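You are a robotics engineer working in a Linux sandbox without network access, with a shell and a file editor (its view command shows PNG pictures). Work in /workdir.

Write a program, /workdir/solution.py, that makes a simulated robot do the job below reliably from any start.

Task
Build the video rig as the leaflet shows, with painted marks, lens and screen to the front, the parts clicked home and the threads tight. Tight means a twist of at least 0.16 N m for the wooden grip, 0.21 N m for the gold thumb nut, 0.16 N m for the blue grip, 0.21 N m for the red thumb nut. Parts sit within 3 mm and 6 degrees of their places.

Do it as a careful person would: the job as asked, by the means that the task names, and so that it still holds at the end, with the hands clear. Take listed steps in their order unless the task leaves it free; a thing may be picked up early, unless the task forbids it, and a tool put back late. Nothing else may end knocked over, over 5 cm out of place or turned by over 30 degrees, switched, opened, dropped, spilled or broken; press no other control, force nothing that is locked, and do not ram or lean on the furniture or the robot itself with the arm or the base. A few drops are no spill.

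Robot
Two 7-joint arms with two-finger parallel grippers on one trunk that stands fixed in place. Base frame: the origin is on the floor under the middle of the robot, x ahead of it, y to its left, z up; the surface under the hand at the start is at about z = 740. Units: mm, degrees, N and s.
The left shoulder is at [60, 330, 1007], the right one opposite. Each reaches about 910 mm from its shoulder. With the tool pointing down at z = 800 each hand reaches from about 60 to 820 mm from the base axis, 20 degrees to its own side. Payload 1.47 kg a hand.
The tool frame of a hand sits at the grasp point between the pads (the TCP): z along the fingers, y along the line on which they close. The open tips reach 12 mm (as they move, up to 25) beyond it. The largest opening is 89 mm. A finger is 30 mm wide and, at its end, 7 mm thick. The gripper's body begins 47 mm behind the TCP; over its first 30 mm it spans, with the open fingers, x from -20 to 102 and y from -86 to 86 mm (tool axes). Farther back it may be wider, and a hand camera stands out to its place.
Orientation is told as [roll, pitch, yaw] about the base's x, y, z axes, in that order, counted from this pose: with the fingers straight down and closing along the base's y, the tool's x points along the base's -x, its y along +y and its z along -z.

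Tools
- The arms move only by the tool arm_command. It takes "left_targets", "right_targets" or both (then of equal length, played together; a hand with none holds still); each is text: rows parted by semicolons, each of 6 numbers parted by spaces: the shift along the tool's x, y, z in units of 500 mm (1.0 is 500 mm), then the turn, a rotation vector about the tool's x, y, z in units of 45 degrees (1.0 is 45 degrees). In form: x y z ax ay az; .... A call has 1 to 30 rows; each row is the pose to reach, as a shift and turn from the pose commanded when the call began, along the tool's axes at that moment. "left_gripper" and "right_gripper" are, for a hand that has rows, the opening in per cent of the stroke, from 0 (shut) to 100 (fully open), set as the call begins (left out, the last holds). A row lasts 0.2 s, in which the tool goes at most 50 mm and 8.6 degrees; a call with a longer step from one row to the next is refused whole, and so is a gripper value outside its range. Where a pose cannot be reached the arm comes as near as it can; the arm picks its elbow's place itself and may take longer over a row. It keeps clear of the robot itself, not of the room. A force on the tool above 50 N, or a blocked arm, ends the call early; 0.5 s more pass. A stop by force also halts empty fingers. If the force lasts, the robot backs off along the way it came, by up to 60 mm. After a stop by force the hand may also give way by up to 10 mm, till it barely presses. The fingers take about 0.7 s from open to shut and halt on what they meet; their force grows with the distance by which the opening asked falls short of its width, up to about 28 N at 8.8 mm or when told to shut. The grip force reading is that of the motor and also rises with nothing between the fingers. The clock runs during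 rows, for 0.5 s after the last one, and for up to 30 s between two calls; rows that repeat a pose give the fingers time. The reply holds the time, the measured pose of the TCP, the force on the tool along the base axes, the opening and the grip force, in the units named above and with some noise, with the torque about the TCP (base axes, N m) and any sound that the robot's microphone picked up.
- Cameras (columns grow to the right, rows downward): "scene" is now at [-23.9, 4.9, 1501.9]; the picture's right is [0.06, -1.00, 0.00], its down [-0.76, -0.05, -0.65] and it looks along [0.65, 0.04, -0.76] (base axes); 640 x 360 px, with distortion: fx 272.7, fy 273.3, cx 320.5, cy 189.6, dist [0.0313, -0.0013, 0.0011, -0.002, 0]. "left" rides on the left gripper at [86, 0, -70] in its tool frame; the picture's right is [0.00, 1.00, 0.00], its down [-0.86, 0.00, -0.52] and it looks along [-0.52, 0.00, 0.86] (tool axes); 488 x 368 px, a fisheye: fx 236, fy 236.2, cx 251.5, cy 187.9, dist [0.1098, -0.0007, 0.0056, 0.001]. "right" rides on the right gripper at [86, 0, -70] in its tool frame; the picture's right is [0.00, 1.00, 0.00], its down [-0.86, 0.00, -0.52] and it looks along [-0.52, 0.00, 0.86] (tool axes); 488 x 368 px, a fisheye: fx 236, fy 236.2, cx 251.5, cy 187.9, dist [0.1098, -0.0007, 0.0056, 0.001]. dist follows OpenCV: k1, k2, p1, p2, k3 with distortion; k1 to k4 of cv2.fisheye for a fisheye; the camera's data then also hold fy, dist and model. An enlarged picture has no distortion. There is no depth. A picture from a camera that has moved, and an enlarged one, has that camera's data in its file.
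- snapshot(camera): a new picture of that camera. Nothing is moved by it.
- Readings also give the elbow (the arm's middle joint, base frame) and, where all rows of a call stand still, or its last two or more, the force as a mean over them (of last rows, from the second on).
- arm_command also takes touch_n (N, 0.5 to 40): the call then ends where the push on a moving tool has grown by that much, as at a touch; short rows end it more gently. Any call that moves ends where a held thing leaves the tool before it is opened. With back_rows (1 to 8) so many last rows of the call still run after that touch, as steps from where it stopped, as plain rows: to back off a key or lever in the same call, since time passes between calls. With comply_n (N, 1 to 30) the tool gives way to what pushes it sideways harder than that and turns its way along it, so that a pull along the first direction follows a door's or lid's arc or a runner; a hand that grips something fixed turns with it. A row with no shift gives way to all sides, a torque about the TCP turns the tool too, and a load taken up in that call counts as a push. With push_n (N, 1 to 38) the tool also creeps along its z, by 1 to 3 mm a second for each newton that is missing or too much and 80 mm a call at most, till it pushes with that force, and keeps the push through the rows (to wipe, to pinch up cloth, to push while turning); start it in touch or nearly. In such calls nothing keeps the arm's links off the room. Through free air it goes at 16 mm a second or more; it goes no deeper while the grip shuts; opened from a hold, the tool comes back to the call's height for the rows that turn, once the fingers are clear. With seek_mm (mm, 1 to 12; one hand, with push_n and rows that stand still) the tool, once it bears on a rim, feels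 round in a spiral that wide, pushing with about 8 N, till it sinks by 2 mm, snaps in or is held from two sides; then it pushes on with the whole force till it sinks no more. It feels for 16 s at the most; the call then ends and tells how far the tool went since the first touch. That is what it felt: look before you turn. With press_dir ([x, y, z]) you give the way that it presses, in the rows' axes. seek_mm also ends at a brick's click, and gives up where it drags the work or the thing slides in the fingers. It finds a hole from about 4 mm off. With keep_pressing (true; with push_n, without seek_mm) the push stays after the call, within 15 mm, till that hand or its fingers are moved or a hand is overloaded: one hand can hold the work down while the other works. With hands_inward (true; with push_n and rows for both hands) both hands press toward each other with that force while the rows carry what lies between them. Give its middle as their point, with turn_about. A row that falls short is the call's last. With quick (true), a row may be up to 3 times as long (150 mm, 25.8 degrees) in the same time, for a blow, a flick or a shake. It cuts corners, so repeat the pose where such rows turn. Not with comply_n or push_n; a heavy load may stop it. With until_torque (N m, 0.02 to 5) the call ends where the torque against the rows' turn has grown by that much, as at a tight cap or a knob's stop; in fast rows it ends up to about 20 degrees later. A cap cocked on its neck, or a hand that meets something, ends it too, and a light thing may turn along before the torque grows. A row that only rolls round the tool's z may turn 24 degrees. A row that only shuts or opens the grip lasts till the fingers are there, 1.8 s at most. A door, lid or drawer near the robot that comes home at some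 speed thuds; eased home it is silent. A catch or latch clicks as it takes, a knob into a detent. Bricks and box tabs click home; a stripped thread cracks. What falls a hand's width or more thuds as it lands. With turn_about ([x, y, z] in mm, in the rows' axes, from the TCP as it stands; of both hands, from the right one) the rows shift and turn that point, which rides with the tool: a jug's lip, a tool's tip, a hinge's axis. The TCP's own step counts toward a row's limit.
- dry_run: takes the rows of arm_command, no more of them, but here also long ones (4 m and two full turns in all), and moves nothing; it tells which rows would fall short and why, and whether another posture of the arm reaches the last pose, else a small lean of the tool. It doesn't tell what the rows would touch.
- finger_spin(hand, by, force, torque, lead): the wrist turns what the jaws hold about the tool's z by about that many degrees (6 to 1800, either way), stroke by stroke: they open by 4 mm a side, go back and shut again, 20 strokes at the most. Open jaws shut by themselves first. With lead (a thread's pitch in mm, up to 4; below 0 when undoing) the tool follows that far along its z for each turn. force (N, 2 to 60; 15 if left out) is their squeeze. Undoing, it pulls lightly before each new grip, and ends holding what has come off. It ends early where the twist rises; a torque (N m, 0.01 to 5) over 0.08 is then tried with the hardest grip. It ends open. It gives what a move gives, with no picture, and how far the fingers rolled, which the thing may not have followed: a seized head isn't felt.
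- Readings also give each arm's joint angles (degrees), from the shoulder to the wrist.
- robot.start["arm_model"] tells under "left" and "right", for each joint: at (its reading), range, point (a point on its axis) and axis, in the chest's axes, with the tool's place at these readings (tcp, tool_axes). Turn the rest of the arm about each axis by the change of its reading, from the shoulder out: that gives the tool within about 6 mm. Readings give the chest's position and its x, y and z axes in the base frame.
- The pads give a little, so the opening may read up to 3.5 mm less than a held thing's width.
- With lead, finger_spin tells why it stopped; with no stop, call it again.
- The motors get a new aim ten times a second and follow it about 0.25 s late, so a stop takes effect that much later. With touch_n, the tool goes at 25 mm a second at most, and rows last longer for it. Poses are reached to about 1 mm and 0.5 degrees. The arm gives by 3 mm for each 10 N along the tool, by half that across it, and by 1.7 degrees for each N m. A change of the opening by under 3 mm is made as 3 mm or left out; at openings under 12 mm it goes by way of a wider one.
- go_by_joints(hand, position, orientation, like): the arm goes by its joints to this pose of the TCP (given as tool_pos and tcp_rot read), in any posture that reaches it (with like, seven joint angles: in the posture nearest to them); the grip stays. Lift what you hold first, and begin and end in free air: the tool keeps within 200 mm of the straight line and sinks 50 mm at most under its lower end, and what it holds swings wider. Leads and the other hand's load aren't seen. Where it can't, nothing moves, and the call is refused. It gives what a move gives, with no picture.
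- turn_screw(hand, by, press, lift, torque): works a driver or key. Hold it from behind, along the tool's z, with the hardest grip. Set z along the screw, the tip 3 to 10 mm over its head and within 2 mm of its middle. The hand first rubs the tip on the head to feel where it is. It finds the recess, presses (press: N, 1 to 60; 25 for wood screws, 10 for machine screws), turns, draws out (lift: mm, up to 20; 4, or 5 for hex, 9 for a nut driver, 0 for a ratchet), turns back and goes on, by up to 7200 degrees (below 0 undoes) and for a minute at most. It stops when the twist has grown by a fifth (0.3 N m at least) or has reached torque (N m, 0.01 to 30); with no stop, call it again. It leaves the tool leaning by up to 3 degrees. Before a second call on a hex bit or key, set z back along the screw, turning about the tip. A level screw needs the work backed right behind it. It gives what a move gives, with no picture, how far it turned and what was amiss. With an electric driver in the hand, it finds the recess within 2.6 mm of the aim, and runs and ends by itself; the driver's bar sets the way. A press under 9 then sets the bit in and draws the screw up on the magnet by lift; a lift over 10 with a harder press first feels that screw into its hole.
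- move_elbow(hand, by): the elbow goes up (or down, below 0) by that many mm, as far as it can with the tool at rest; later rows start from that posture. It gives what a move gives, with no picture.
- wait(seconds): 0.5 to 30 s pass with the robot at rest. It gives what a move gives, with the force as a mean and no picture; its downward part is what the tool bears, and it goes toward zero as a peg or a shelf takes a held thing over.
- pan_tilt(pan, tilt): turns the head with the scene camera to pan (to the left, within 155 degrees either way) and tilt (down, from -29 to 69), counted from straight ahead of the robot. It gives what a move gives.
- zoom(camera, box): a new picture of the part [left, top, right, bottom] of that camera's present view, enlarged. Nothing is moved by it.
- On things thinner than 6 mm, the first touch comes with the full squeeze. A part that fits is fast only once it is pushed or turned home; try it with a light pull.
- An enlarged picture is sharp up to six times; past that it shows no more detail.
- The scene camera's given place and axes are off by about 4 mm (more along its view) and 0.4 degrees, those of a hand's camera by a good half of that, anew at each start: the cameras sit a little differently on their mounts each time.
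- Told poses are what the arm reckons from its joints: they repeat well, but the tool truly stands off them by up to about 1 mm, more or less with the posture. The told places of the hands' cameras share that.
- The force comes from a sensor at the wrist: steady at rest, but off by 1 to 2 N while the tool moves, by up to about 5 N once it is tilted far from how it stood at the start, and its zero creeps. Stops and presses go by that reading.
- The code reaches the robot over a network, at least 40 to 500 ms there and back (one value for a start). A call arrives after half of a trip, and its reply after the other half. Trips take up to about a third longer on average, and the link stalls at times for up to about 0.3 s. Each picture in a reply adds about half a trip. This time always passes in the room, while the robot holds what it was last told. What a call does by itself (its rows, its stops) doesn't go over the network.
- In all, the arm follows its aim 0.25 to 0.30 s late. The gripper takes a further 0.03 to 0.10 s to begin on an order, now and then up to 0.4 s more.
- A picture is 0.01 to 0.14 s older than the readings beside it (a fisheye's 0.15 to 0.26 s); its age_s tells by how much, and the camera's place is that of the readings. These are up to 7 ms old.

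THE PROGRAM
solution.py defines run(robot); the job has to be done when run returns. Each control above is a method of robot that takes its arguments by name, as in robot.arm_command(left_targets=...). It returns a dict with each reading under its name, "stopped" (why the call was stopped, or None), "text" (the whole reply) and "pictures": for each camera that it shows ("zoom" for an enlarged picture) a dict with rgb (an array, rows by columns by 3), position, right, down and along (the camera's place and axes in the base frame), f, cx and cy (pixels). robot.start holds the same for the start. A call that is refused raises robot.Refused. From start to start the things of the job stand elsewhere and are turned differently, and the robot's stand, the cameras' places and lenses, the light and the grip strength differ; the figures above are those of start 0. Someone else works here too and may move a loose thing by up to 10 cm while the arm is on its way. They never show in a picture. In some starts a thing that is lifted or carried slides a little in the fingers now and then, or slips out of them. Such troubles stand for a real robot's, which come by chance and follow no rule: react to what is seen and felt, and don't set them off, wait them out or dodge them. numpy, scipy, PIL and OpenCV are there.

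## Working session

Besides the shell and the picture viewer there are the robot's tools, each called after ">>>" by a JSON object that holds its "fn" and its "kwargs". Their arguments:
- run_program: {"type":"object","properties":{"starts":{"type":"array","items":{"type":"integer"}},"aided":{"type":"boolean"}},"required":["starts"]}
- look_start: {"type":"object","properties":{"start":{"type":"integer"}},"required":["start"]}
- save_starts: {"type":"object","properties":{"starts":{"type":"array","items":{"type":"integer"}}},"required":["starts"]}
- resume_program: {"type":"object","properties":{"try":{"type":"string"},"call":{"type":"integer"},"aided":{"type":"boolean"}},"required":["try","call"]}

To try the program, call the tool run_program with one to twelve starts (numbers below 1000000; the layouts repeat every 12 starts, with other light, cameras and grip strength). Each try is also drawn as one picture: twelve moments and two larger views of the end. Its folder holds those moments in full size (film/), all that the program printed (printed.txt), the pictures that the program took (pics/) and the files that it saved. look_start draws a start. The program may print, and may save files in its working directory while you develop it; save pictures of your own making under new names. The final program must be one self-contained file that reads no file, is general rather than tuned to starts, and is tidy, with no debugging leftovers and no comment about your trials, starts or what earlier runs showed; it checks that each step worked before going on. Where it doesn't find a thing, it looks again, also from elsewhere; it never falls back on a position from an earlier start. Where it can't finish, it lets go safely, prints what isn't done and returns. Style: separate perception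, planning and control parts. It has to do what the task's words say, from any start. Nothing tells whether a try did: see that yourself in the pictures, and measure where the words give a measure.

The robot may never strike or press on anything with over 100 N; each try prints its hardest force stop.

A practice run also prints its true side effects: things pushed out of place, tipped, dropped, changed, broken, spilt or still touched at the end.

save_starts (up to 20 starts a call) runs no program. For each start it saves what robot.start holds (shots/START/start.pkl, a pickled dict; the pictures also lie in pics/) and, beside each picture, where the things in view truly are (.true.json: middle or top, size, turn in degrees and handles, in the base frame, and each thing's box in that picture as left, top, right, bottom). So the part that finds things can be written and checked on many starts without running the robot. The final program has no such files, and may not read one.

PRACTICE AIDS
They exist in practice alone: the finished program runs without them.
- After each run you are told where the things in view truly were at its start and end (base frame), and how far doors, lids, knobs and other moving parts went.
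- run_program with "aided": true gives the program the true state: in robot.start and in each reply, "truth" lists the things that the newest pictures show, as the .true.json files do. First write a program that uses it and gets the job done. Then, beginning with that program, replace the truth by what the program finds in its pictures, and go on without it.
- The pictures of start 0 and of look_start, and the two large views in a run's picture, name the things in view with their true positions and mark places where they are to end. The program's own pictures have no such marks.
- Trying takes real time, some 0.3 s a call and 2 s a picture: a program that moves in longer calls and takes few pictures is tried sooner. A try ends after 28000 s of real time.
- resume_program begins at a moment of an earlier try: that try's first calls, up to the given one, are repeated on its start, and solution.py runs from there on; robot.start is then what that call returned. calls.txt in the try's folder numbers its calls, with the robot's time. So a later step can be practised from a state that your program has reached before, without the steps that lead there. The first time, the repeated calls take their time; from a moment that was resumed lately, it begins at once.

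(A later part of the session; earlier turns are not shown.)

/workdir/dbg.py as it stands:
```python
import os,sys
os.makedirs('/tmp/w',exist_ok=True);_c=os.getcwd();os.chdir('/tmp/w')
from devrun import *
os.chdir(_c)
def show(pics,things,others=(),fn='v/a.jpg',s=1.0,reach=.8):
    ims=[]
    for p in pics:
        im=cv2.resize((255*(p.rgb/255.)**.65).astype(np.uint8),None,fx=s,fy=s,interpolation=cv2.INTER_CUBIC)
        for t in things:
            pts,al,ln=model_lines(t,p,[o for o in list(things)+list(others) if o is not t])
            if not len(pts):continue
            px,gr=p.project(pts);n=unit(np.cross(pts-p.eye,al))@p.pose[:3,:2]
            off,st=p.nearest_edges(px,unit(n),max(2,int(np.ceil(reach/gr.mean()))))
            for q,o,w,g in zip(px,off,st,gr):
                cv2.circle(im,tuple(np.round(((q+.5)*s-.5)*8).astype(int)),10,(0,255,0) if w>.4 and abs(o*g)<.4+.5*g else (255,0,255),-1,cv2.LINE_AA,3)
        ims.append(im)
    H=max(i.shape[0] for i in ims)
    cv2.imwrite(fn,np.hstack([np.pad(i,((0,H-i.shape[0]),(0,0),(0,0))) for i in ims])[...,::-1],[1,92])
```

```bash
cd /workdir; cat src/f_planning.py; cat p3.py
```

```text
# ======================================================================================================
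# Planning: what is known, and how much room there is
# ======================================================================================================

class Blocked(Trouble):
    """No grasp of a part is free."""


@dataclass
class Scene:
    ground: Ground
    rig: dict                   # the things built in so far, by part; the base plate comes first
    loose: dict                 # the parts that lie about, as far as their places are known
    fixtures: list
    clutter: np.ndarray         # points on stands and unknown things
    site: np.ndarray            # the base plate's pose for the build
    lost: dict = field(default_factory=dict)    # the parts that have gone astray, as they were last known

    def things(self, *but):
        return [t for t in [*self.rig.values(), *self.loose.values(), *self.fixtures] if t.part not in but]

    def seat(self, part):
        return self.rig[PARTS[part.parent]].pose @ pose(part.seat)

    def move_rig(self, T):
        """Takes the base plate to the place and heading of this pose, and what is on it with it."""
        plate = self.rig[PLATE].pose
        motion = pose((*T[:2, 3], plate[2, 3]), rot(rotvec(T[:3, :3]) * Z)) @ np.linalg.inv(plate)
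        for thing in self.rig.values():
            thing.pose = motion @ thing.pose

    def floor(self, level):
        """The ground with the rig on it, as far as that is under this level."""
        points = np.vstack([thing.skin for thing in self.rig.values()])
        return Relief(self.ground, points[points[:, 2] < max(level, self.site[2, 3] + 20)])

    def obstacles(self, *but, extra=()):
        return Obstacles(self.ground, [self.clutter, *(thing.skin for thing in self.things(*but)), *extra])

    def ahead(self, part=None):
        """The scene as it will be when it is this part's turn, or at the end."""
        later = Scene(self.ground, {t.part: Thing(t.part, t.pose) for t in self.rig.values()}, dict(self.loose),
                      self.fixtures, self.clutter, self.site)
        later.move_rig(self.site)
        for earlier in itertools.takewhile(lambda other: other is not part, KIT):
            later.rig.setdefault(earlier, Thing(earlier, later.seat(earlier)))
            later.loose.pop(earlier, None)
        return later


@lru_cache(None)
def swept_boxes(width, spread):
    """Middles and half sizes of the boxes that the hand fills while it opens this much from this width."""
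    narrow, wide = hand_boxes(width), hand_boxes(min(width + spread, STROKE))
    low, high = np.minimum(narrow[:, 0], wide[:, 0]), np.maximum(narrow[:, 1], wide[:, 1])
    extra = np.where(np.arange(len(low)) < 2, 0.0, np.where(np.arange(len(low)) < 7, 1.5, 5.0))[:, None]
    return ((low + high) / 2).astype(np.float32), ((high - low) / 2 + extra).astype(np.float32)


def lowest(ups, width, spread):
    """The height of the hand's lowest point, from the third rows of tool poses."""
    middles, halves = swept_boxes(width, spread)
    up = np.stack([ups[..., 0], -np.abs(ups[..., 1]), ups[..., 2]], -1)
    return ups[..., 3] + (up @ middles.T - np.abs(up) @ halves.T).min(-1)


def box_gaps(local, middles, halves):
    """The least distance, axis by axis, from points in the tool's frame to the hand's mirrored boxes."""
    x, y, z = local.T[:, :, None]
    return np.maximum(np.maximum(np.abs(x - middles[:, 0]) - halves[:, 0], np.abs(np.abs(y) - middles[:, 1]) - halves[:, 1]),
                      np.abs(z - middles[:, 2]) - halves[:, 2]).min(initial=99.0)


@lru_cache(None)
def hand_points(opening):
    """Points all through the hand, in the tool's frame."""
    points = np.vstack([list(itertools.product(*(np.linspace(a, b, int((b - a) / 12) + 2) for a, b in box.T)))
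                        for box in hand_boxes(opening)])
    return np.vstack([points, points * [1, -1, 1]]).astype(np.float32)


class Obstacles:
    """The ground, and points on everything that stands on it."""

    def __init__(self, ground, clouds):
        points = np.vstack(clouds)
        keys = np.floor(points / 2.5).astype(np.int64) @ [1 << 40, 1 << 20, 1]
        self.ground, self.points = ground, points[np.unique(keys, return_index=True)[1]].astype(np.float32)

    def near(self, place, radius=420.0):
        other = copy.copy(self)
        other.points = self.points[np.linalg.norm(self.points[:, :2] - place[:2], axis=1) < radius]
        return other

    def headroom(self, tool, width, spread):
        """How far the hand is above the ground."""
        middles, halves = swept_boxes(width, spread)
        points = corners(np.stack([middles - halves, middles + halves], 1)).reshape(-1, 3)
        points = apply(tool, np.vstack([points, points * [1, -1, 1]]))
        return (points[:, 2] - self.ground.height(points)).min()

    def room(self, hand, tool, width, spread=0.0):
        """How far the hand and the forearm are from the things (up to 25 mm)."""
        local = (self.points - tool[:3, 3].astype(np.float32)) @ tool[:3, :3].astype(np.float32)
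        local = local[(local[:, 2] < 50) & (np.abs(local[:, 1]) < 115) & (np.abs(local[:, 0] - 27) < 115)]
        room = min(25.0, box_gaps(local, *swept_boxes(width, spread)))
        wrist = posture(hand, tool)[2]
        high = self.points[self.points[:, 2] > wrist[2] - 90] - wrist
        along = unit(shoulder(hand) + 150 * Z - wrist)
        aside = high - np.outer(np.maximum(high @ along, 0), along)
        return min(room, np.linalg.norm(aside, axis=1).min(initial=99.0) - 62)

    def room_for(self, part, T):
        """How far the box round a part is from the things."""
        shape = part.shape
        local = apply(inv(T), self.near(T[:3, 3], 2 * shape.radius + 60).points)
        return (np.abs(local - shape.middle) - (shape.high - shape.low) / 2).max(1).min(initial=99.0)


# ======================================================================================================
# Planning: paths
# ======================================================================================================

def line(A, B, step=40.0, turn=7.5):
    """Poses on the straight way from A (left out) to B."""
    distance, degrees = gap(A, B)
    count = int(max(1, np.ceil(distance / step), np.ceil(degrees / turn)))
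    return between(A, B, np.arange(1, count + 1) / count)


def backed(T, by):
    return T @ pose(-by * Z)


def swing(hand, A, B):
    """The same, turning the way round that the wrist can go; None if the arm cannot follow."""
    tilts = [np.cross(-Z, T[:3, 2]) for T in (A, B)]
    tilts = [unit(tilt) * lean(T) for tilt, T in zip(tilts, (A, B))]
    first, last = (rotvec(rot(-tilt) @ T[:3, :3] @ DOWN)[2] for tilt, T in zip(tilts, (A, B)))
    for yaw in sorted(last - first + np.array([-360, 0, 360]), key=abs)[:2]:
        count = int(max(gap(A, B)[0] / 40, (abs(yaw) + np.linalg.norm(tilts[1] - tilts[0])) / 8)) + 1
        share = np.arange(1, count + 1)[:, None] / count
        poses = pose(A[:3, 3] + share * (B[:3, 3] - A[:3, 3]),
                     rot(tilts[0] + share * (tilts[1] - tilts[0])) @ rot((first + share * yaw) * Z) @ DOWN)
        rolls = posture(hand, np.vstack([A[None], poses]))[1]
        if reaches(hand, poses, 0, 180).all() and np.abs(np.diff(rolls)).max() < 90:
            return poses
    return None


def raised(hand, T, level):
    """The pose at this height, drawn toward the shoulder as far as the arm's length demands."""
    T = shifted(T, max(0.0, level - T[2, 3]) * Z)
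    for _ in range(4):
        T = shifted(T, unit((shoulder(hand) - T[:3, 3]) * [1, 1, 0]) * max(0.0, 6 - posture(hand, T)[0]))
    return T


def route(hand, start, end, obstacles, opening, load=None):
    """The lowest clear way up, across and down, as tool poses; load is a thing in the tool's frame."""
    def room(T):
        free = min(obstacles.room(hand, T, opening), obstacles.headroom(T, opening, 0.0))
        if load is None:
            return free
        held = T @ load.pose
        return min(free, obstacles.room_for(load.part, held), obstacles.ground.clearance(load.part, held) + 5)

    least = [min(room(T), 4.0) - 1.5 for T in (start, end)]
    for level in np.arange(min(start[2, 3], end[2, 3]), max(1180, start[2, 3] + 1, end[2, 3] + 1), 20):
        up, over = raised(hand, start, level), raised(hand, end, level)
        across = swing(hand, up, over)
        if across is None or any(room(T) < 16 for T in [*across[::-1], up]):
            continue
        halfway = [between(A, B, [0.5])[0] for A, B in zip([up, *across], across)]
        rise, drop = line(start, up, 15), line(over, end, 15)
        if all(room(T) > margin for poses, margin in ((halfway, 14), (rise, least[0]), (drop, least[1])) for T in poses):
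            rise = [*line(start, up), up] if gap(start, up)[0] > 1 else []
            drop = [over, *line(over, end, 30)] if gap(over, end)[0] > 1 else []
            return np.array([*rise, *across, *drop])
    raise Trouble("there is no clear way for the hand")


def viewpoints(hand, target, distance, obstacles, elevations=(50, 65, 80, 89)):
    """Tool poses from which the hand's camera sees a point from this far, past the fingers."""
    azimuth, elevation, spin = np.array(list(itertools.product(range(0, 360, 20), elevations, range(0, 360, 30)))).T
    R = rot(np.outer(azimuth, Z)) @ rot(np.outer(elevation - 90, Y)) @ DOWN @ rot(np.outer(spin, Z))
    tools = pose(target - distance * R[:, :, 2], R @ rot(-12 * X)) @ inv(HAND_CAMERA)
    nearby = obstacles.near(target, distance + 350)
    return np.array([T for T in tools[reaches(hand, tools, 25, 140) & (lean(tools) < 45)]
                     if nearby.headroom(T, STROKE, 0.0) > 22 and nearby.room(hand, T, STROKE) > 22]).reshape(-1, 4, 4)


def plan_view(place, normal, scene, part):
    """A hand, and a pose from which its camera sees a place on a face of a part; None if there is none."""
    options = []
    for hand in HANDS if normal[2] > -0.3 else ():
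        for tool in viewpoints(hand, place, 190, scene.obstacles(), (35, 50, 70)):
            eye = (tool @ HAND_CAMERA)[:3, 3]
            options.append((angle(eye - place, normal) + np.linalg.norm(place - shoulder(hand)) / 15, hand, tool, eye))
    for _, hand, tool, eye in sorted(options, key=lambda option: option[0]):
        if angle(eye - place, normal) < 62 and unhidden((place + 2 * normal)[None], eye, scene.things(part))[0]:
            return hand, tool
    return None


def varied(tools, count):
    """A few of the poses that differ as much as they can."""
    chosen = [tools[np.argmin(lean(tools))]] if len(tools) else []
    while 0 < len(chosen) < min(count, len(tools)):
        chosen.append(tools[np.argmax(np.min([gap(tools, T)[1] + angle(tools[:, :3, 2], T[:3, 2]) for T in chosen], 0))])
    return chosen


# ======================================================================================================
# Planning: grasps and regrasps
# ======================================================================================================

GRASP = np.dtype([("pose", float, (4, 4)), ("width", float), ("cost", float), ("centre", float, 3), ("skim", bool)])
STANDOFF, LIFT, HOVER = 60.0, 28.0, 8.0
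REGRASP_COST, HANDOVER_COST = 2.5, 6.0
THIN = 6.0


def pinches(part):
    """Pairs of opposite faces with room for a finger on each: the axis, the width, and points midway between them."""
    shape = part.shape
    for axis in (0, 2) if part.turns >= 4 else (0, 1, 2):
        closing, counts = np.eye(3)[axis], (shape.high - shape.low) // 3
        scales = [[0.0] if i == axis else shape.middle[i] + 1.5 * np.arange(-counts[i], counts[i] + 1) for i in range(3)]
        cells = np.array(list(itertools.product(*scales)))
        faces = {1: [], -1: []}
        for outward, found in faces.items():
            levels = {round((outward * v[:, axis]).max(), 2) for v, _ in shape.pieces[:shape.solids]}
            for level in sorted(a * outward for a in levels if not any(0 < b - a < 0.7 for b in levels)):
                filled = [shape.distance(cells + (level + step * outward) * closing) < 0 for step in (-part.give, 0.5, 4, 8, 12)]
                if (axis, level) not in part.tender:
                    found.append((level, filled[0] & ~np.any(filled[1:], 0)))
        for (low, near), (high, far) in itertools.product(faces[-1], faces[1]):
            if 1.5 < high - low < 80 and np.sum(near & far) > 24:
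                yield closing, round(float(high - low), 1), cells[near & far] + (low + high) / 2 * closing


def grasps_from(part, R, width, cells):
    """Firm grasps on a pair of faces with the tool turned so: for each depth the best and the outermost ones."""
    mass, weight = part.bulk
    local, skin = cells @ R, (part.shape.skin @ R).astype(np.float32)
    middles, halves = swept_boxes(width + 1, 6.0)
    sides = part.shape.middle @ R[:, 0] + np.clip(part.shape.radius / 7, 4, 7) * np.arange(-9, 10)
    for depth in (6, 9, 13, 19, 28):
        found = []
        for side in sides:
            band = local[np.abs(local[:, 0] - side) < 14]
            tip = band[:, 2].min(initial=np.inf) + depth
            contact = band[band[:, 2] < tip - 1]
            if len(contact) < 12 or tip > band[:, 2].max() + 4:
                continue
            centre, twist = contact.mean(0), 36 * np.sqrt(contact.var(0).sum())
            strain = weight * np.linalg.norm((centre - mass @ R)[::2]) / twist
            cost = 3 * strain + 110 / twist + 1.5 / (tip - centre[2]) + 6 / len(contact) + ((centre[0] - side) / 12) ** 2
            origin = np.float32([side, centre[1], tip - fingertip(width)])
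            if strain < 0.5 and cost < 2.6 and box_gaps(skin - origin, middles, halves + np.float32([2, 0, 2])) > 0:
                found.append((pose(R @ origin, R), width, cost, R @ centre, False))
        if found:
            costs = np.array([grasp[2] for grasp in found])
            good = np.nonzero(costs < costs.min() + 0.6)[0]
            yield from (found[i] for i in sorted({good[0], costs.argmin(), good[-1]}))


def skimming_grasps(part):
    """Grasps by the edges of a thin part that lies flat, with the fingertips on the ground."""
    size, mass = part.shape.high - part.shape.low, part.bulk[0]
    places = [(Y, z * Z) for z in np.linspace(-3, 0.45 * size[2], 4)] + [(Z, part.shape.middle)]
    for ahead, (closing, centre) in itertools.product((X, -X), places) if size[0] < THIN else ():
        width = round(size @ closing, 1)
        if width < 78:
            origin = centre + (size[0] / 2 - 0.3 - fingertip(width)) * ahead
            yield pose(origin, np.c_[np.cross(closing, ahead), closing, ahead]), width, 3 + np.linalg.norm(centre - mass) / 10, centre, True


@lru_cache(None)
def grasps_of(part):
    """Records of: the tool's pose in the part's frame, the width, a cost, the contact's middle, and if it skims the ground."""
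    found = list(skimming_grasps(part))
    for (closing, width, cells), turn in itertools.product(pinches(part), range(0, 360, 15)):
< truncated lines 287-371 >
...range(320, 740, 15), range(-540, 600, 15), [0.0])))
    half = min(np.sort(shape.high - shape.low)[1] / 2 + 6, 45)
    free = taken.query(grid[:, :2], distance_upper_bound=120)[0].clip(0, 120)
    usable = (free > half + 16) & (np.abs(ground.inside_mat(grid)) > half) & ~in_the_way(grid, scene, True, half)
    yaws = [np.arange(0, 360 / part.turns if abs(down[2]) > 0.99 else 360, 30) for down in faces]
    R = np.vstack([rot(np.outer(yaw, Z)) @ rot(aligning(down, -Z)) for yaw, down in zip(yaws, faces)])
    found = {}
    for place in wanted:
        remoteness = np.linalg.norm(grid[:, :2] - place[:2], axis=1) - 3 * free
        for spot in np.nonzero(usable)[0][np.argsort(remoteness[usable])][:400:3]:
            poses = ground.settled(part, pose(grid[spot] - R @ shape.middle, R))
            points = apply(poses, feet(part))
            inside = ground.inside_mat(points)
            good = ((inside.min(1) > 4) | (inside.max(1) < -4)) & (points[..., 0].min(1) > 285)
            good &= ~in_the_way(points, scene, True).any(1)
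            good[good] = np.isinf(taken.query(points[good][..., :2], distance_upper_bound=20)[0]).all(1)
            if good.any():
                found[spot] = poses[good]
                break
    return [T for poses in found.values() for T in poses]


@dataclass
class Transfer:
    """One grasp, and the poses of the part from which and to which it leads."""
    hand: str
    grasp: np.record
    spread: float
    source: np.ndarray
    target: np.ndarray
    final: bool
    cost: float
    onward: "Transfer" = None   # set if the other hand takes the part over in the air


def cheapest_chain(costs, least_stops):
    """From costs by site, hand and grasp (site 0 is the start, 1 the seat, the others are stops on the table):
    the site, hand and grasp at each picking up and putting down, and the sum."""
    onward, values = [costs[1]], []
    for _ in range(3 if len(costs) > 2 else 0):
        values.append((costs[2:] + onward[-1]).min((1, 2)))
        onward.append((costs[2:] + values[-1][:, None, None]).min(0) + REGRASP_COST)
    totals = [(costs[0] + cost).min() if stops >= least_stops else np.inf for stops, cost in enumerate(onward)]
    chain, site = [], 0
    for stops in range(np.argmin(totals), -1, -1) if np.isfinite(min(totals)) else ():
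        hold = np.unravel_index(np.argmin(costs[site] + onward[stops]), costs[1].shape)
        chain.append((site, *hold))
        site = 2 + np.argmin(costs[(slice(2, None), *hold)] + values[stops - 1]) if stops else 1
        chain.append((site, *hold))
    return chain, min(totals)


class Regrasps:
    """Plans a part's way to its seat, with stops on the table if need be; room is checked only where it matters."""

    def __init__(self, thing, scene, shunned=(), spread=11.0):
        self.part, self.scene, self.shunned, self.spread = thing.part, scene, shunned, spread
        self.grasps, later = grasps_of(self.part), scene.ahead(self.part)
        self.sites = [thing.pose, later.seat(self.part)]
        self.costs = [hold_costs(self.part, thing.pose, self.grasps, scene.ground.height(thing.middle, 30)),
                      seat_costs(self.part, self.sites[1], self.grasps)]
        self.obstacles, self.at_seat = scene.obstacles(self.part), later.obstacles(self.part)
        self.checked = set()

    def check(self, site, spin, h, index):
        """Adds the cost of the room there, for this grasp and for those that differ from it only by a shift."""
        part, grasps, hand = self.part, self.grasps, HANDS[h]
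        obstacles = (self.at_seat if site == 1 else self.obstacles).near(self.sites[site][:3, 3], 330)
        alike = (grasps.width == grasps.width[index]) & (gap(grasps.pose, grasps.pose[index])[1] < 1)
        for i in np.nonzero(alike & np.isfinite(self.costs[site][spin, h]))[0]:
            tool = self.sites[site] @ part.spins[spin] @ grasps.pose[i]
            cost = (seat_cost(obstacles, hand, tool, grasps[i], part) if site == 1
                    else table_cost(obstacles, hand, tool, grasps[i], self.spread))
            failures = sum(other == hand and np.less(gap(tool, T), (10, 20)).all() for other, T in self.shunned)
            self.costs[site][spin, h, i] += cost + 2 * failures
            self.checked.add((site, spin, h, i))

    def search(self, least_stops):
        least = np.array([cost.min(0) for cost in self.costs])
        for _ in range(300):
            chain, total = cheapest_chain(least, least_stops)
            holds = [(site, self.costs[site][:, h, index].argmin(), h, index) for site, h, index in chain]
            if self.checked.issuperset(holds):
                break
            for hold in holds:
                if hold not in self.checked:
                    self.check(*hold)
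                    least[hold[0]] = self.costs[hold[0]].min(0)
        if not holds or not self.checked.issuperset(holds[:2]):
            return None
        return self.transfer(*holds[:2], total)

    def transfer(self, first, second, cost):
        source, target = (self.sites[site] @ self.part.spins[spin] for site, spin, _, _ in (first, second))
        return Transfer(HANDS[first[2]], self.grasps[first[3]], self.spread, source, target, second[0] == 1, cost)

    def first_transfer(self, aside=False):
        """The next transfer, or None. With aside, the part is first put down somewhere else."""
        best = None if aside else self.search(0)
        part, ground, here = self.part, self.scene.ground, self.sites[0][:3, 3]
        near = [here, 410 * X, 470 * X + np.sign(here[1]) * 280 * Y]
        wide = [np.array([x, y]) for x in (370, 560) for y in (-420, -250, 250, 420)]
        for places, good_enough in (near, REGRASP_COST + 2 + self.costs[1].min()), (wide, 14 + self.costs[1].min()):
            if best and best.cost < good_enough or np.isinf(self.costs[0]).all():
                break
            for T in rests(part, self.scene, places):
                self.sites.append(T)
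                self.costs.append(hold_costs(part, T, self.grasps, ground.height(T[:3, 3])))
            best = self.search(int(aside)) or best
        return best


def hands_apart(first, first_width, second, second_width):
    """How far two hands in these poses stay from each other while they open a little."""
    return min(box_gaps(apply(inv(A) @ B, hand_points(round(other + 6))), *swept_boxes(own, 11.0))
               for A, own, B, other in ((first, first_width, second, second_width), (second, second_width, first, first_width)))


def meeting(hand, given, taken):
    """The cost, and the pose in the air, at which a part held in one grasp is best taken in another by the other hand."""
    down, side = unit(given[:3, 2] + taken[:3, 2]), unit(given[:3, 2] - taken[:3, 2])
    level = Rotation.align_vectors([-Z, -SIDE[hand] * Y], [down, side])[0].as_matrix()
    yaw, pitch, roll = np.array(list(itertools.product(range(-45, 46, 15), (-20, 0), (-12, 0, 12))), float).T
    R = rot(np.outer(yaw, Z)) @ rot(np.outer(pitch, Y)) @ rot(np.outer(roll, X)) @ level
    poses = pose([420, 0, 930] - R @ taken[:3, 3], R)
    costs = (yaw / 45) ** 2
    for either, tools in (hand, poses @ given), (OTHER[hand], poses @ taken):
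        costs = np.where(reaches(either, backed(tools, STANDOFF)), costs + posture_costs(either, tools, 60.0), np.inf)
    return costs.min(), poses[costs.argmin()]


class Handovers(Regrasps):
    """The same for a way whose last leg begins in the air, where one hand takes the part from the other."""

    def __init__(self, thing, scene, shunned=(), spread=11.0):
        super().__init__(thing, scene, shunned, spread)
        for flat in np.argsort(self.costs[1], axis=None)[:400]:
            hold = np.unravel_index(flat, self.costs[1].shape)
            if np.isfinite(self.costs[1][hold]) and (1, *hold) not in self.checked:
                super().check(1, *hold)
        takers = sorted((float(self.costs[1][hold[1:]]), *hold[1:]) for hold in self.checked)
        self.takers = [[taker for taker in takers if taker[2] != h and taker[0] < np.inf][:40] for h in range(2)]
        self.costs[1], self.checked, self.meetings = np.full((1, 2, len(self.grasps)), np.inf, np.float32), set(), {}
        for h, own in enumerate(self.takers):
            for cost, _, _, index in own[::-1]:
                self.costs[1][0, h, self.crosses(self.grasps.pose, index)] = HANDOVER_COST + cost

    def crosses(self, poses, index):
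        return np.abs(angle(poses[..., :3, 2], self.grasps.pose[index, :3, 2]) - 92) < 20

    def check(self, site, spin, h, index):
        if site != 1:
            return super().check(site, spin, h, index)
        grasp, self.costs[1][0, h, index] = self.grasps[index], np.inf
        self.checked.add((1, 0, h, index))
        for cost, seat_spin, _, other in self.takers[h]:
            taken = self.grasps[other]
            if self.crosses(grasp.pose, other) and hands_apart(grasp.pose, grasp.width, taken.pose, taken.width) > 4:
                extra, T = meeting(HANDS[h], grasp.pose, taken.pose)
                if extra < np.inf:
                    self.costs[1][0, h, index] = HANDOVER_COST + cost + extra
                    self.meetings[h, index] = Transfer(HANDS[1 - h], taken, 11.0, T, self.sites[1] @ self.part.spins[seat_spin], True, cost)
                    break

    def transfer(self, first, second, cost):
        transfer = super().transfer(first, second, cost)
        if transfer.final:
            transfer.final, transfer.onward = False, self.meetings[first[2:]]
            transfer.target = transfer.onward.source
        return transfer


def plan_transfer(thing, scene, shunned, aside):
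    """The next transfer of a loose part: by way of the table if that will do, else by way of the other hand."""
    for kind, spread in itertools.product((Regrasps, Handovers), (11.0, 6.0)):
        transfer = kind(thing, scene, shunned, spread).first_transfer(aside)
        if transfer:
            return transfer
    raise Blocked("no grasp is free")


def neighbours(thing, scene):
    """The loose things close to this one: first those whose removal frees the most grasps."""
    part, tree = thing.part, cKDTree(thing.skin[:, :2])
    grasps = grasps_of(part)
    holds = np.argwhere(np.isfinite(hold_costs(part, thing.pose, grasps, scene.ground.level)))
    rated = []
    for other in scene.loose.values():
        distance = tree.query(other.skin[::5, :2])[0].min()
        if other is not thing and distance < 80 and len(holds):
            alone = Obstacles(scene.ground, [other.skin])
            rooms = [alone.room(HANDS[h], thing.pose @ part.spins[spin] @ grasps.pose[i], grasps.width[i], 11.0)
                     for spin, h, i in thinned(holds, 60)]
            rated.append((np.mean(np.less(rooms, 1.5)) - distance / 1000, other))
    return [other for share, other in sorted(rated, key=lambda pair: -pair[0]) if share > 0]


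def rest_cost(grip, T, obstacles):
    """What it costs to put a held part down in this pose."""
    tool = T @ inv(grip.load.pose)
    if not (reaches(grip.hand, tool, 8, 157) and reaches(grip.hand, shifted(tool, 15 * Z), 2, 157)):
        return np.inf
    return (lean(tool) / 45) ** 2 + table_cost(obstacles, grip.hand, tool, grip.grasp, 11.0)


def fits_there(grip, T, scene):
    return np.isfinite(rest_cost(grip, T, scene.obstacles()))


def easiest_rest(grip, held, scene):
    """Where to put down a held part that cannot go where it was meant to; at worst, it is set down as it hangs."""
    part, obstacles = held.part, scene.obstacles()
    for faces in None, [-held.pose[2, :3]]:
        places = rests(part, scene, (held.middle, shoulder(grip.hand) * [7, 0.6, 0]), faces)
        poses = [T @ spin for T in places for spin in part.spins[::max(1, part.turns // 8)]]
        poses.sort(key=lambda T: gap(T, held.pose)[0] / 4 + gap(T, held.pose)[1] + 2 * lean(T @ inv(grip.load.pose)))
        for T in poses:
            if np.isfinite(rest_cost(grip, T, obstacles)):
                return T
    raise Trouble("there is no place to put it down")


def plan_press(thing, obstacles, hands):
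    """The hand and the tool's pose in which shut fingertips touch a part's top where it is pressed home."""
    point, own, options = apply(thing.pose, thing.part.press), Obstacles(obstacles.ground, [thing.skin]), []
    for hand, yaw, tilt, aside in itertools.product(hands, range(0, 360, 15), (0, 10, -10, 20, -20), (0, 5, -5, 10, -10)):
        R = thing.pose[:3, :3] @ rot(yaw * Z) @ DOWN @ rot(tilt * X)
        tool = pose(point - R @ [aside, 6.5 * np.sign(-R[2, 1]) * bool(tilt), fingertip(0)], R)
        slack, roll, _ = posture(hand, shifted(tool, 12 * Z))
        if reaches(hand, shifted(tool, 12 * Z), 8):
            cost = (2 * np.sin(np.radians(yaw)) ** 2 + (tilt / 15) ** 2 + (aside / 8) ** 2 + 6 / slack + 0.4 * (roll / 150) ** 4
                    + 0.8 * hands.index(hand))
            options.append((cost, hand, tool))
    obstacles = obstacles.near(point, 300)
    for _, hand, tool in sorted(options, key=lambda option: option[0]):
        if obstacles.room(hand, tool, 0.0) > 1.5 and own.room(hand, shifted(tool, 3 * Z), 0.0) > 1.5:
            return hand, tool
    raise Trouble("there is no room to press it home")


def pushing_pose(hand):
    """The tool's pose, in the base plate's frame, in which shut fingers lie against the plate's front edge."""
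    R = rot(-8 * Y) @ rot(180 * Z) @ DOWN
    return pose((PLATE.shape.low[0], 100 * SIDE[hand], 7) - R @ [15, 0, fingertip(0)], R)
from dbg import *
b,_=undump(sys.argv[1]);base=b.scene
def d(tr):
    a,b=tr.source@tr.grasp.pose,tr.target@tr.grasp.pose
    return '%s%s%.0f%s %.0f/%.0f'%(tr.hand[0],'xyz'[np.abs(tr.grasp.pose[:3,1]).argmax()],tr.grasp.width,'s'*int(tr.grasp.skim),lean(a),lean(b))
rng=np.random.default_rng(int(sys.argv[2]))
for i in map(int,sys.argv[3:]):
    part=KIT[i];out=[]
    for down,top in part.faces:
        sc=base.ahead(part);t0=time.time()
        for _ in range(50):
            R=rot(rng.uniform(0,360)*Z)@rot(aligning(down,-Z));T=sc.ground.settled(part,pose(np.array([rng.uniform(340,700),rng.uniform(-400,400),0])-R@part.shape.middle,R))
            if sc.obstacles(part).room_for(part,T)>15 and np.ptp(sc.ground.height(apply(T,feet(part))))<1:break
        sc.loose[part]=Thing(part,T);o=[]
        for k in range(4):
            try:tr=rig.plan_transfer.__closure__ and plan_transfer(sc.loose[part],sc,[],False)
            except Blocked:o.append('NONE@'+f1(T[:2,3]));break
            o.append(d(tr)+(' (%.0f)'%tr.cost if k==0 else ''))
            if tr.onward:o.append('H '+d(tr.onward))
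            if tr.final or tr.onward:break
            sc.loose[part]=Thing(part,tr.target)
        out.append('%s %s%s'%(''.join('%+d'%round(x) for x in down),'>'.join(o),' %.0fs'%(time.time()-t0) if time.time()-t0>8 else ''))
    print(part.name[:8],' | '.join(out),flush=True)
```

```bash
cd /workdir; sed -n 284,374p src/f_planning.py; cat /tmp/a.txt
```

```text
    """Records of: the tool's pose in the part's frame, the width, a cost, the contact's middle, and if it skims the ground."""
    found = list(skimming_grasps(part))
    for (closing, width, cells), turn in itertools.product(pinches(part), range(0, 360, 15)):
        ahead = rot(turn * closing) @ np.roll(closing, 1)
        found += grasps_from(part, np.c_[np.cross(closing, ahead), closing, ahead], width, cells)
    found += [(T @ pose(R=rot(180 * Z)), *rest) for T, *rest in found]
    return np.array(found, GRASP).view(np.recarray)


def least_headroom(grasps):
    return np.where(grasps.skim, -2.0, 1.2)


def posture_costs(hand, tools, easy_lean=45.0):
    slack, roll, _ = posture(hand, tools)
    return np.where(reaches(hand, tools), (lean(tools) / easy_lean) ** 2.5 + 4 / np.maximum(slack, 4) + 0.4 * (roll / 150) ** 4, np.inf)


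def hold_costs(part, T, grasps, floor, rise=LIFT, easy_lean=45.0):
    """For each spin of a part in this pose, each hand and each grasp: what the posture costs; inf if it is impossible."""
    poses = T @ part.spins
    costs = np.full((len(poses), 2, len(grasps)), np.inf, np.float32)
    ups = poses[:, 2] @ grasps.pose.transpose(2, 1, 0)
    usable = ups[2] < -0.48
    for width in np.unique(grasps.width):
        own = grasps.width == width
        usable[:, own] &= lowest(np.moveaxis(ups[..., own], 0, -1), width, 6.0) > floor + least_headroom(grasps[own])
    spin, index = np.nonzero(usable)
    tools = poses[spin] @ grasps.pose[index]
    for h, hand in enumerate(HANDS):
        cost = grasps.cost[index] / 2 + posture_costs(hand, tools, easy_lean)
        costs[spin, h, index] = np.where(reaches(hand, shifted(tools, rise * Z), 4), cost, np.inf)
    return costs


def table_cost(obstacles, hand, tool, grasp, spread):
    """What the lack of room costs at a pose for picking up or putting down."""
    if obstacles.headroom(tool, grasp.width, spread) < least_headroom(grasp) or not reaches(hand, backed(tool, STANDOFF), 2, 158):
        return np.inf
    room = min(obstacles.room(hand, T, grasp.width, spread) for T in (tool, backed(tool, 25)))
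    return 2 / room if room > 1 else np.inf


def release_spread(width):
    return max(6.0, 12.5 - width)


def letting_go(obstacles, hand, tool, width, part, margin):
    """The cost, and the height over its seat, at which the hand had best let go of a part that is safely in."""
    options = []
    for rise in (0, 2, 5, 9, 14, 20):
        if rise <= max(0, part.entry - 12):
            room = obstacles.room(hand, shifted(tool, rise * Z), width, release_spread(width))
            if room > margin:
                options.append((rise / 8 + 2 / max(room, 0.3), rise))
            if room > 5:
                break
    return min(options, default=(np.inf, None))


def seat_cost(obstacles, hand, tool, grasp, part):
    return letting_go(obstacles, hand, tool, grasp.width, part, 1.2)[0] + np.linalg.norm(grasp.centre[:2]) / 60


def seat_costs(part, seat, grasps):
    """Like hold_costs, for putting the part into its seat; a thread needs the tool on its axis, with room to turn."""
    costs = hold_costs(part, seat, grasps, 0.0, part.entry + HOVER + 12, 28.0)
    if part.joint == "thread":
        along_axis = (lean(grasps.pose) < 1) & (np.linalg.norm(grasps.pose[:, :2, 3], axis=1) < 1) & (grasps.width > 26)
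        for h, hand in enumerate(HANDS):
            roll = posture(hand, (seat @ part.spins)[:, None] @ grasps.pose)[1]
            costs[:, h][~along_axis | (np.abs(roll - 105) > 20)] = np.inf
    return costs


def in_the_way(points, scene, bar_too, margin=0.0):
    """Which points lie where the base plate slides or the hands work round the rig."""
    x, y, _ = np.moveaxis(apply(inv(scene.site), points), -1, 0)
    y = np.abs(y) - margin
    return (x > -140 - margin) & (y < 128) | bar_too & (np.abs(x - STUD_X) < 62 + margin) & (y < 215)


def rests(part, scene, wanted, faces=None):
    """Poses in which a part could be put down on free, even ground, clear of the rig, near the wanted places."""
    ground, shape = scene.ground, part.shape
    faces = faces or [down for down, topple in part.faces if topple > 10 or part.turns == ROUND]
    taken = cKDTree(scene.obstacles(part).points[::3, :2])
    grid = np.array(list(itertools.product(range(320, 740, 15), range(-540, 600, 15), [0.0])))
    half = min(np.sort(shape.high - shape.low)[1] / 2 + 6, 45)
    free = taken.query(grid[:, :2], distance_upper_bound=120)[0].clip(0, 120)
    usable = (free > half + 16) & (np.abs(ground.inside_mat(grid)) > half) & ~in_the_way(grid, scene, True, half)
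lens hoo -1+0+0 ry64 45/39 (7)>ry72 6/0 8s | +1+0+0 ly72 60/30 (6) | +0-1+0 rx5 31/60 (9)>ly72 6/0 | +0+1+0 rx5 60/30 (7) | +0+0-1 ly72 6/0 (2) | +0+0+1 ly72 45/60 (13)>ry72 60/30 | +0+1+1 lx5 29/31 (12)>lx5 60/30 | +0-1+1 rx5 15/45 (12)>lx5 60/30
memory c -1+0+0 NONE@(483.2 -133.0) | +0-1+0 rx2 45/45 (8) | +0+0+1 lx2 60/52 (12)>H rx2 52/15 | +0+0-1 lx2 0/0 (2)
orange b -1+0+0 ly30 45/45 (9)>lx15 0/0 9s | +0-1+0 lx15 0/0 (9)>rx15 60/30 11s | +0+0+1 rx15 45/45 (12)>lx15 60/30 8s | +0+0-1 lx15 0/0 (1)
```

```bash
cd /workdir; cat src/h_job.py | head -330
```

```text
# ======================================================================================================
# The job
# ======================================================================================================

TABLE_LEVEL = 740.0
BUILD_X = 592.0             # the base plate is drawn this near, so that both arms reach the top of the rig
TORQUE_MARGIN = 1.5         # threads are tightened this much beyond what they need


class RigMoved(Trouble):
    """The pictures do not show the rig where it was."""


class Survey:
    """Looks the table over with all three cameras."""

    def __init__(self, arms, eyes):
        self.arms, self.eyes = arms, eyes

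    def overview(self, region):
        """Views of a region from the head and from above; the hands begin and end parked."""
        pictures = self.eyes.tiles("scene", region, (TABLE_LEVEL, TABLE_LEVEL + 110), 3, 2)
        for hand in HANDS:
            middle = np.mean(region[1]) + SIDE[hand] * np.ptp(region[1]) / 4
            for x, tilt in ((520, 10), (640, 30)):
                R = rot(-tilt * Y) @ rot(180 * Z) @ DOWN
                self.arms.go_by_joints(hand, pose((x, middle, 1180) - R @ HAND_CAMERA[:3, 3], R))
                pictures += [self.eyes.picture(hand, np.array([left, 30]), np.array([left + 186, 216])) for left in (70, 247)]
            self.arms.go_by_joints(hand, parked(hand))
        return pictures

    def plate_views(self, plate, ground):
        """Close pictures of the base plate from many sides, by both hands."""
        target, pictures = apply(plate.pose, 12 * Z), []
        for hand in HANDS:
            tools = viewpoints(hand, target, 300, Obstacles(ground, [plate.skin]))
            for tool in sorted(varied(tools[(tools[:, 2, 3] > 935) & (tools[:, 0, 3] < 700)], 4), key=lambda T: posture(hand, T)[1]):
                above = shifted(tool, (-30, 0, 70))
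                self.arms.go_by_joints(hand, above)
                self.arms.follow(hand, np.array([*line(above, tool), tool]))
                pictures.append(self.eyes.close_up(hand, target, 135))
                self.arms.move(hand, above)
            self.arms.go_by_joints(hand, parked(hand))
        return pictures

    def first_look(self):
        """Finds the ground, the base plate and the parts, and on the way how the cameras sit."""
        for hand in HANDS:
            self.arms.go_by_joints(hand, parked(hand))
        self.eyes.face_table()
        pictures = self.overview(((330, 900), (-560, 600)))
        ground = find_ground([Evidence(picture) for picture in pictures], TABLE_LEVEL)
        views = [Evidence(picture, ground) for picture in pictures]
        sighting = find_upright(PLATE, views, ground, [], ((450, 800), (-300, 300)))
        if sighting is None:
            raise Trouble("the base plate is not in view")
        close = [self.eyes.close_up("scene", sighting.thing.middle, 110)] + self.plate_views(sighting.thing, ground)
        pairs = [(picture, plate_in(picture, ground, sighting.thing)) for picture in close]
        pairs = [pair for pair in pairs if pair[1] is not None]
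        if len(pairs) < 5:
            raise Trouble("the base plate is not seen well enough")
        where, self.eyes.mounts = calibrate(pairs, TABLE_LEVEL)
        for picture in pictures:
            picture.pose = picture.told @ self.eyes.mounts[picture.camera]
        plate = Thing(PLATE, where)
        ground = find_ground([Evidence(picture) for picture in pictures], where[2, 3] - MAT_THICKNESS)
        scene = Scene(ground, {PLATE: plate}, {}, [], np.zeros((0, 3)), pose((min(BUILD_X, where[0, 3]), *where[1:3, 3])))
        views = [Evidence(picture, ground, [plate]) for picture in pictures]
        leaflet = find_upright(LEAFLET, views, ground, [plate], ((700, 1000), (-300, 300)))
        if leaflet:
            scene.fixtures.append(leaflet.thing)
            for view in views:
                view.claim(leaflet.thing)
        sides = ground.mat(110)[:, 1]
        found = find_all(KIT, views, ground, scene.things(), ((320, 920), (sides.min(), sides.max())))
        scene.loose = {thing.part: thing for thing in found}
        scene.clutter = find_clutter(views, ground, scene.things(), ((260, 1000), (-800, 800)))
        return scene


class Builder:
    """Puts the parts in, one after the other, checking each step."""

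    def __init__(self, arms, eyes, scene):
        self.arms, self.eyes, self.scene = arms, eyes, scene
        self.hands = Hands(arms, scene)
        self.home = scene.rig[PLATE].pose
        self.marks = {}             # how sure it is, for each part, which way its mark faces
        self.fast = set()           # the parts that have clicked home or been screwed tight
        self.pull_out = set()       # the parts that sit badly and have to be put in anew
        self.shunned = []           # grasps that failed, as hand and tool pose

    # ---- Looking

    def pictures(self, hand, place, radius):
        return [self.eyes.close_up(camera, place, radius) for camera in (hand, "scene")]

    def views(self, pictures, part):
        """The evidence of these pictures about a part."""
        views = [Evidence(picture, self.scene.ground, self.scene.things(part, PLATE)) for picture in pictures]
        for view in views:
            view.count_as_ground(self.scene.rig[PLATE])
        return views

    def note(self, thing, views):
        """Takes down where a loose part lies and which way it faces."""
        scene, part = self.scene, thing.part
        if part in scene.loose:
            poses = thing.pose @ part.twins
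            turns = gap(poses[:, None] @ part.spins, scene.loose[part].pose)[1].min(1)
            thing.pose = poses[turns.argmin()]
            if turns.min() > 40:
                self.marks.pop(part, None)
        T, certainty = facing(thing, views, scene.things(part))
        if certainty >= self.marks.get(part, MARK_UNKNOWN):
            thing.pose, self.marks[part] = T, certainty
        scene.loose[part] = thing
        scene.lost.pop(part, None)
        return thing

    def make_sure(self, thing, pictures):
        """Checks a loose part's pose with fresh pictures and takes it down; None if it is not there."""
        scene, part = self.scene, thing.part
        fresh, earlier = self.views(pictures, part), self.views(thing.pictures, part)
        seen = recheck(thing, fresh, earlier, scene.floor(thing.skin[:, 2].min() + 6), scene.things(part))
        return seen and self.note(seen, [view for view in fresh + earlier if view.picture in seen.pictures])

    def look_again(self, hand, part):
        """Looks at a loose part from where the hand is; it may have been moved."""
        thing = self.scene.loose[part]
        return self.make_sure(thing, self.pictures(hand, thing.middle, part.shape.radius + 28)) or self.search(part)

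    def look_round(self, place, radius, count):
        """Pictures of a place from the head and from several sides."""
        hand = min(HANDS, key=lambda h: np.linalg.norm(place - shoulder(h)) - 60 * (not self.hands.is_parked(h)))
        pictures = []
        for tool in varied(viewpoints(hand, place, 130 + 1.3 * radius, self.scene.obstacles()), count):
            with suppress(Trouble):
                self.hands.travel(hand, tool, STROKE)
                pictures.append(self.eyes.close_up(hand, place, radius))
        self.hands.park(hand)
        return pictures + [self.eyes.close_up("scene", place, radius)]

    def search(self, part):
        """Finds a part that is not where it was: first at its seat, then round its last place, then on the whole table."""
        scene = self.scene
        if part in scene.loose:
            scene.lost[part] = scene.loose.pop(part)
        lost, found = scene.lost.get(part), None
        if lost and PARTS[part.parent] in scene.rig and misfit(lost, scene.seat(part))[0] < 12:
            views = self.views(self.look_round(lost.middle, part.shape.radius + 40, 2), part)
            guess = fit_at_seat(lost, scene.seat(part), views, scene.things())
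            if guess:
                return self.note(guess.things[0], views)
        self.marks.pop(part, None)
        if lost:
            place = np.r_[lost.middle[:2], scene.ground.level + 20]
            found = self.find_among(self.look_round(place, 130 + part.shape.radius / 2, 3), part, around(place, 150))
        if not found:
            region = (240, 1020), (-780, 780)
            for hand in HANDS:
                self.hands.park(hand)
            found = self.find_among(Survey(self.arms, self.eyes).overview(region), part, region)
        if not found:
            raise Trouble("it is nowhere to be seen")
        return found

    def find_among(self, pictures, part, region):
        """Looks for a part in these pictures, on the ground and on the rig, and makes sure of it from nearby."""
        scene = self.scene
        views = self.views(pictures, part)
        sightings = [find(part, views, scene.floor(level), scene.things(), region) for level in (0, np.inf)]
        for sighting in sorted(filter(None, sightings), key=lambda s: -s.merit):
            thing = sighting.thing
            thing.pictures = tuple(view.picture for view in showing(thing, views))
            seen = self.make_sure(thing, self.look_round(thing.middle, part.shape.radius + 28, 2))
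            if seen:
                return seen
        return None

    def make_out_mark(self, part):
        """Looks at a part from the sides where its mark may be; tells whether it is then known which way it faces."""
        scene, thing = self.scene, self.scene.loose[part]
        if len(part.twins) == 1:
            return True
        for T in (thing.pose @ np.array(part.twins)[:, None] @ part.spins).reshape(-1, 4, 4):
            if self.marks.get(part) != MARK_SEEN and gap(pose(thing.middle), pose(scene.loose[part].middle))[0] < 10:
                view = plan_view(apply(T, part.mark_place), T[:3, :3] @ part.mark_normal, scene, part)
                if view:
                    self.hands.travel(*view, STROKE)
                    self.look_again(view[0], part)
        return self.marks.get(part, MARK_UNKNOWN) > MARK_UNKNOWN

    def look_in_hand(self, place, radius, *cameras):
        """Sees how the held part lies in the hand; returns the guess of it and the views."""
        grip, scene = self.hands.grip, self.scene
        tool = self.arms.tool(grip.hand)
        views = [Evidence(self.eyes.close_up(camera, place, radius)) for camera in (grip.hand, "scene", *cameras)]
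        guess = fit_in_hand(self.hands.held(), tool, views, scene.things())
        if guess.support > 0.4:
            grip.load.pose = inv(tool) @ guess.pose
        return guess, views

    def find_rig(self, pictures, others=()):
        """Brings the rig's place up to date."""
        scene = self.scene
        if not fit_rig(scene, pictures, [*scene.loose.values(), *others]):
            raise RigMoved("the rig is not where it was")

    def search_rig(self):
        """Looks for the rig with the head and from several sides."""
        scene, plate = self.scene, self.scene.rig[PLATE]
        for hand in HANDS:
            self.hands.park(hand)
        pictures = self.eyes.tiles("scene", around(plate.middle, 260), (plate.middle[2], plate.middle[2] + 200), 2, 1)
        views = [Evidence(picture, scene.ground, scene.fixtures) for picture in pictures]
        sighting = find_upright(whole_rig(scene), views, scene.ground, [], around(plate.middle, 120))
        if sighting and sighting.quality > 0.5:
            scene.move_rig(sighting.thing.pose)
        fit_rig(scene, self.look_round(plate.middle + 40 * Z, 170, 2), scene.loose.values())

    # ---- Moving loose parts

    def pick_up(self, part, aside=False):
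        """Takes a part as its next transfer demands, after a fresh look; returns that transfer."""
        scene, hands = self.scene, self.hands
        if part not in scene.loose:
            self.search(part)
        for _ in range(5):
            transfer = plan_transfer(scene.loose[part], scene, self.shunned, aside)
            hand, grasp = transfer.hand, transfer.grasp
            try:
                hands.travel(hand, backed(transfer.source @ grasp.pose, STANDOFF), grasp.width + transfer.spread)
                stand = self.arms.tool(hand)
                sources = self.look_again(hand, part).pose @ part.spins
                source = sources[gap(sources, transfer.source)[1].argmin()]
                tool = source @ grasp.pose
                if (np.less(gap(tool, transfer.source @ grasp.pose), (9, 10)).all() and gap(stand, self.arms.tool(hand))[0] < 1
                        and np.isfinite(table_cost(scene.obstacles(part), hand, tool, grasp, transfer.spread - 2))):
                    hands.take(hand, Thing(part, source), grasp)
                    return transfer
            except Slipped:
                raise
            except Trouble:
                self.shunned.append((hand, transfer.source @ grasp.pose))
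                raise
        raise Trouble("it does not lie as it seemed to")

    def put_down(self, target=None):
        """Puts the held part down in this pose, or else wherever that is easiest."""
        hands, scene, grip = self.hands, self.scene, self.hands.grip
        for _ in range(3):
            if target is None or not fits_there(grip, target, scene):
                target = easiest_rest(grip, hands.held(), scene)
            above = shifted(target, 14 * Z)
            hands.travel(grip.hand, above @ inv(grip.load.pose))
            self.look_in_hand(hands.held().middle, grip.load.part.shape.radius + 15)
            if np.less(gap(hands.held().pose, above), (9, 8)).all() and fits_there(grip, target, scene):
                break
        hands.set_down(target)

    def hand_over(self, transfer):
        """Passes the held part to the other hand, which is to make this transfer."""
        hands, giver, grasp = self.hands, self.hands.grip, transfer.grasp
        radius = giver.load.part.shape.radius + 25
        hands.travel(giver.hand, transfer.source @ inv(giver.load.pose))
        self.look_in_hand(hands.held().middle, radius)
        hands.reach(transfer.hand, backed(hands.held().pose @ grasp.pose, STANDOFF), grasp.width + transfer.spread)
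        guess, _ = self.look_in_hand(hands.held().middle, radius, transfer.hand)
        if guess.support < 0.4 or hands_apart(np.eye(4), giver.grasp.width, giver.load.pose @ grasp.pose, grasp.width) < 0:
            raise Trouble("the other hand cannot take it as it lies")
        hands.take_over(transfer.hand, grasp)

    def persist(self, step, tries):
        """Repeats a step till it tells that it is done, clearing up after each trouble."""
        trouble = Trouble("it took too many moves")
        for _ in range(tries):
            try:
                if step():
                    return
            except Trouble as latest:
                trouble = latest
                self.recover(trouble)
        raise trouble

    def recover(self, trouble):
        """Gets the hands free and empty, and finds what has gone astray."""
        hands, scene = self.hands, self.scene
        for _ in range(3):
            with suppress(Trouble):
                if hands.grip:
                    idle = OTHER[hands.grip.hand]
                    if not hands.is_parked(idle):
                        hands.withdraw(idle, STANDOFF)
                    self.get_rid()
                for hand in HANDS:
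                    if scene.obstacles().room(hand, self.arms.tool(hand), self.arms.opening(hand)) < 12:
                        hands.withdraw(hand)
                break
        with suppress(Trouble):
            if isinstance(trouble, RigMoved):
                self.search_rig()
            for part in list(scene.lost) if isinstance(trouble, Slipped) else ():
                self.search(part)

    def get_rid(self):
        """Puts down what is held; if it is caught in the rig, it is left there."""
        hands, part = self.hands, self.hands.grip.load.part
        parent = self.scene.rig.get(PARTS[part.parent])
        beside, height, _ = misfit(hands.held(), self.scene.seat(part)) if parent else (np.inf, 0, 0)
        if hands.lift(max(part.entry + 20 - height, 10) if beside < 15 else 15):
            self.put_down()
        else:
            hands.let_go()

    def move_aside(self, part, depth=0):
        """Puts a part down somewhere free; tells whether that is done, or only room was made for it."""
        try:
            transfer = self.pick_up(part, aside=True)
        except Blocked:
            if depth > 1:
                raise
            return self.make_room(part, depth + 1)
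        self.put_down(transfer.target)
        return True

    def make_room(self, part, depth=0):
        """Moves away a neighbour that keeps the fingers from a part."""
```

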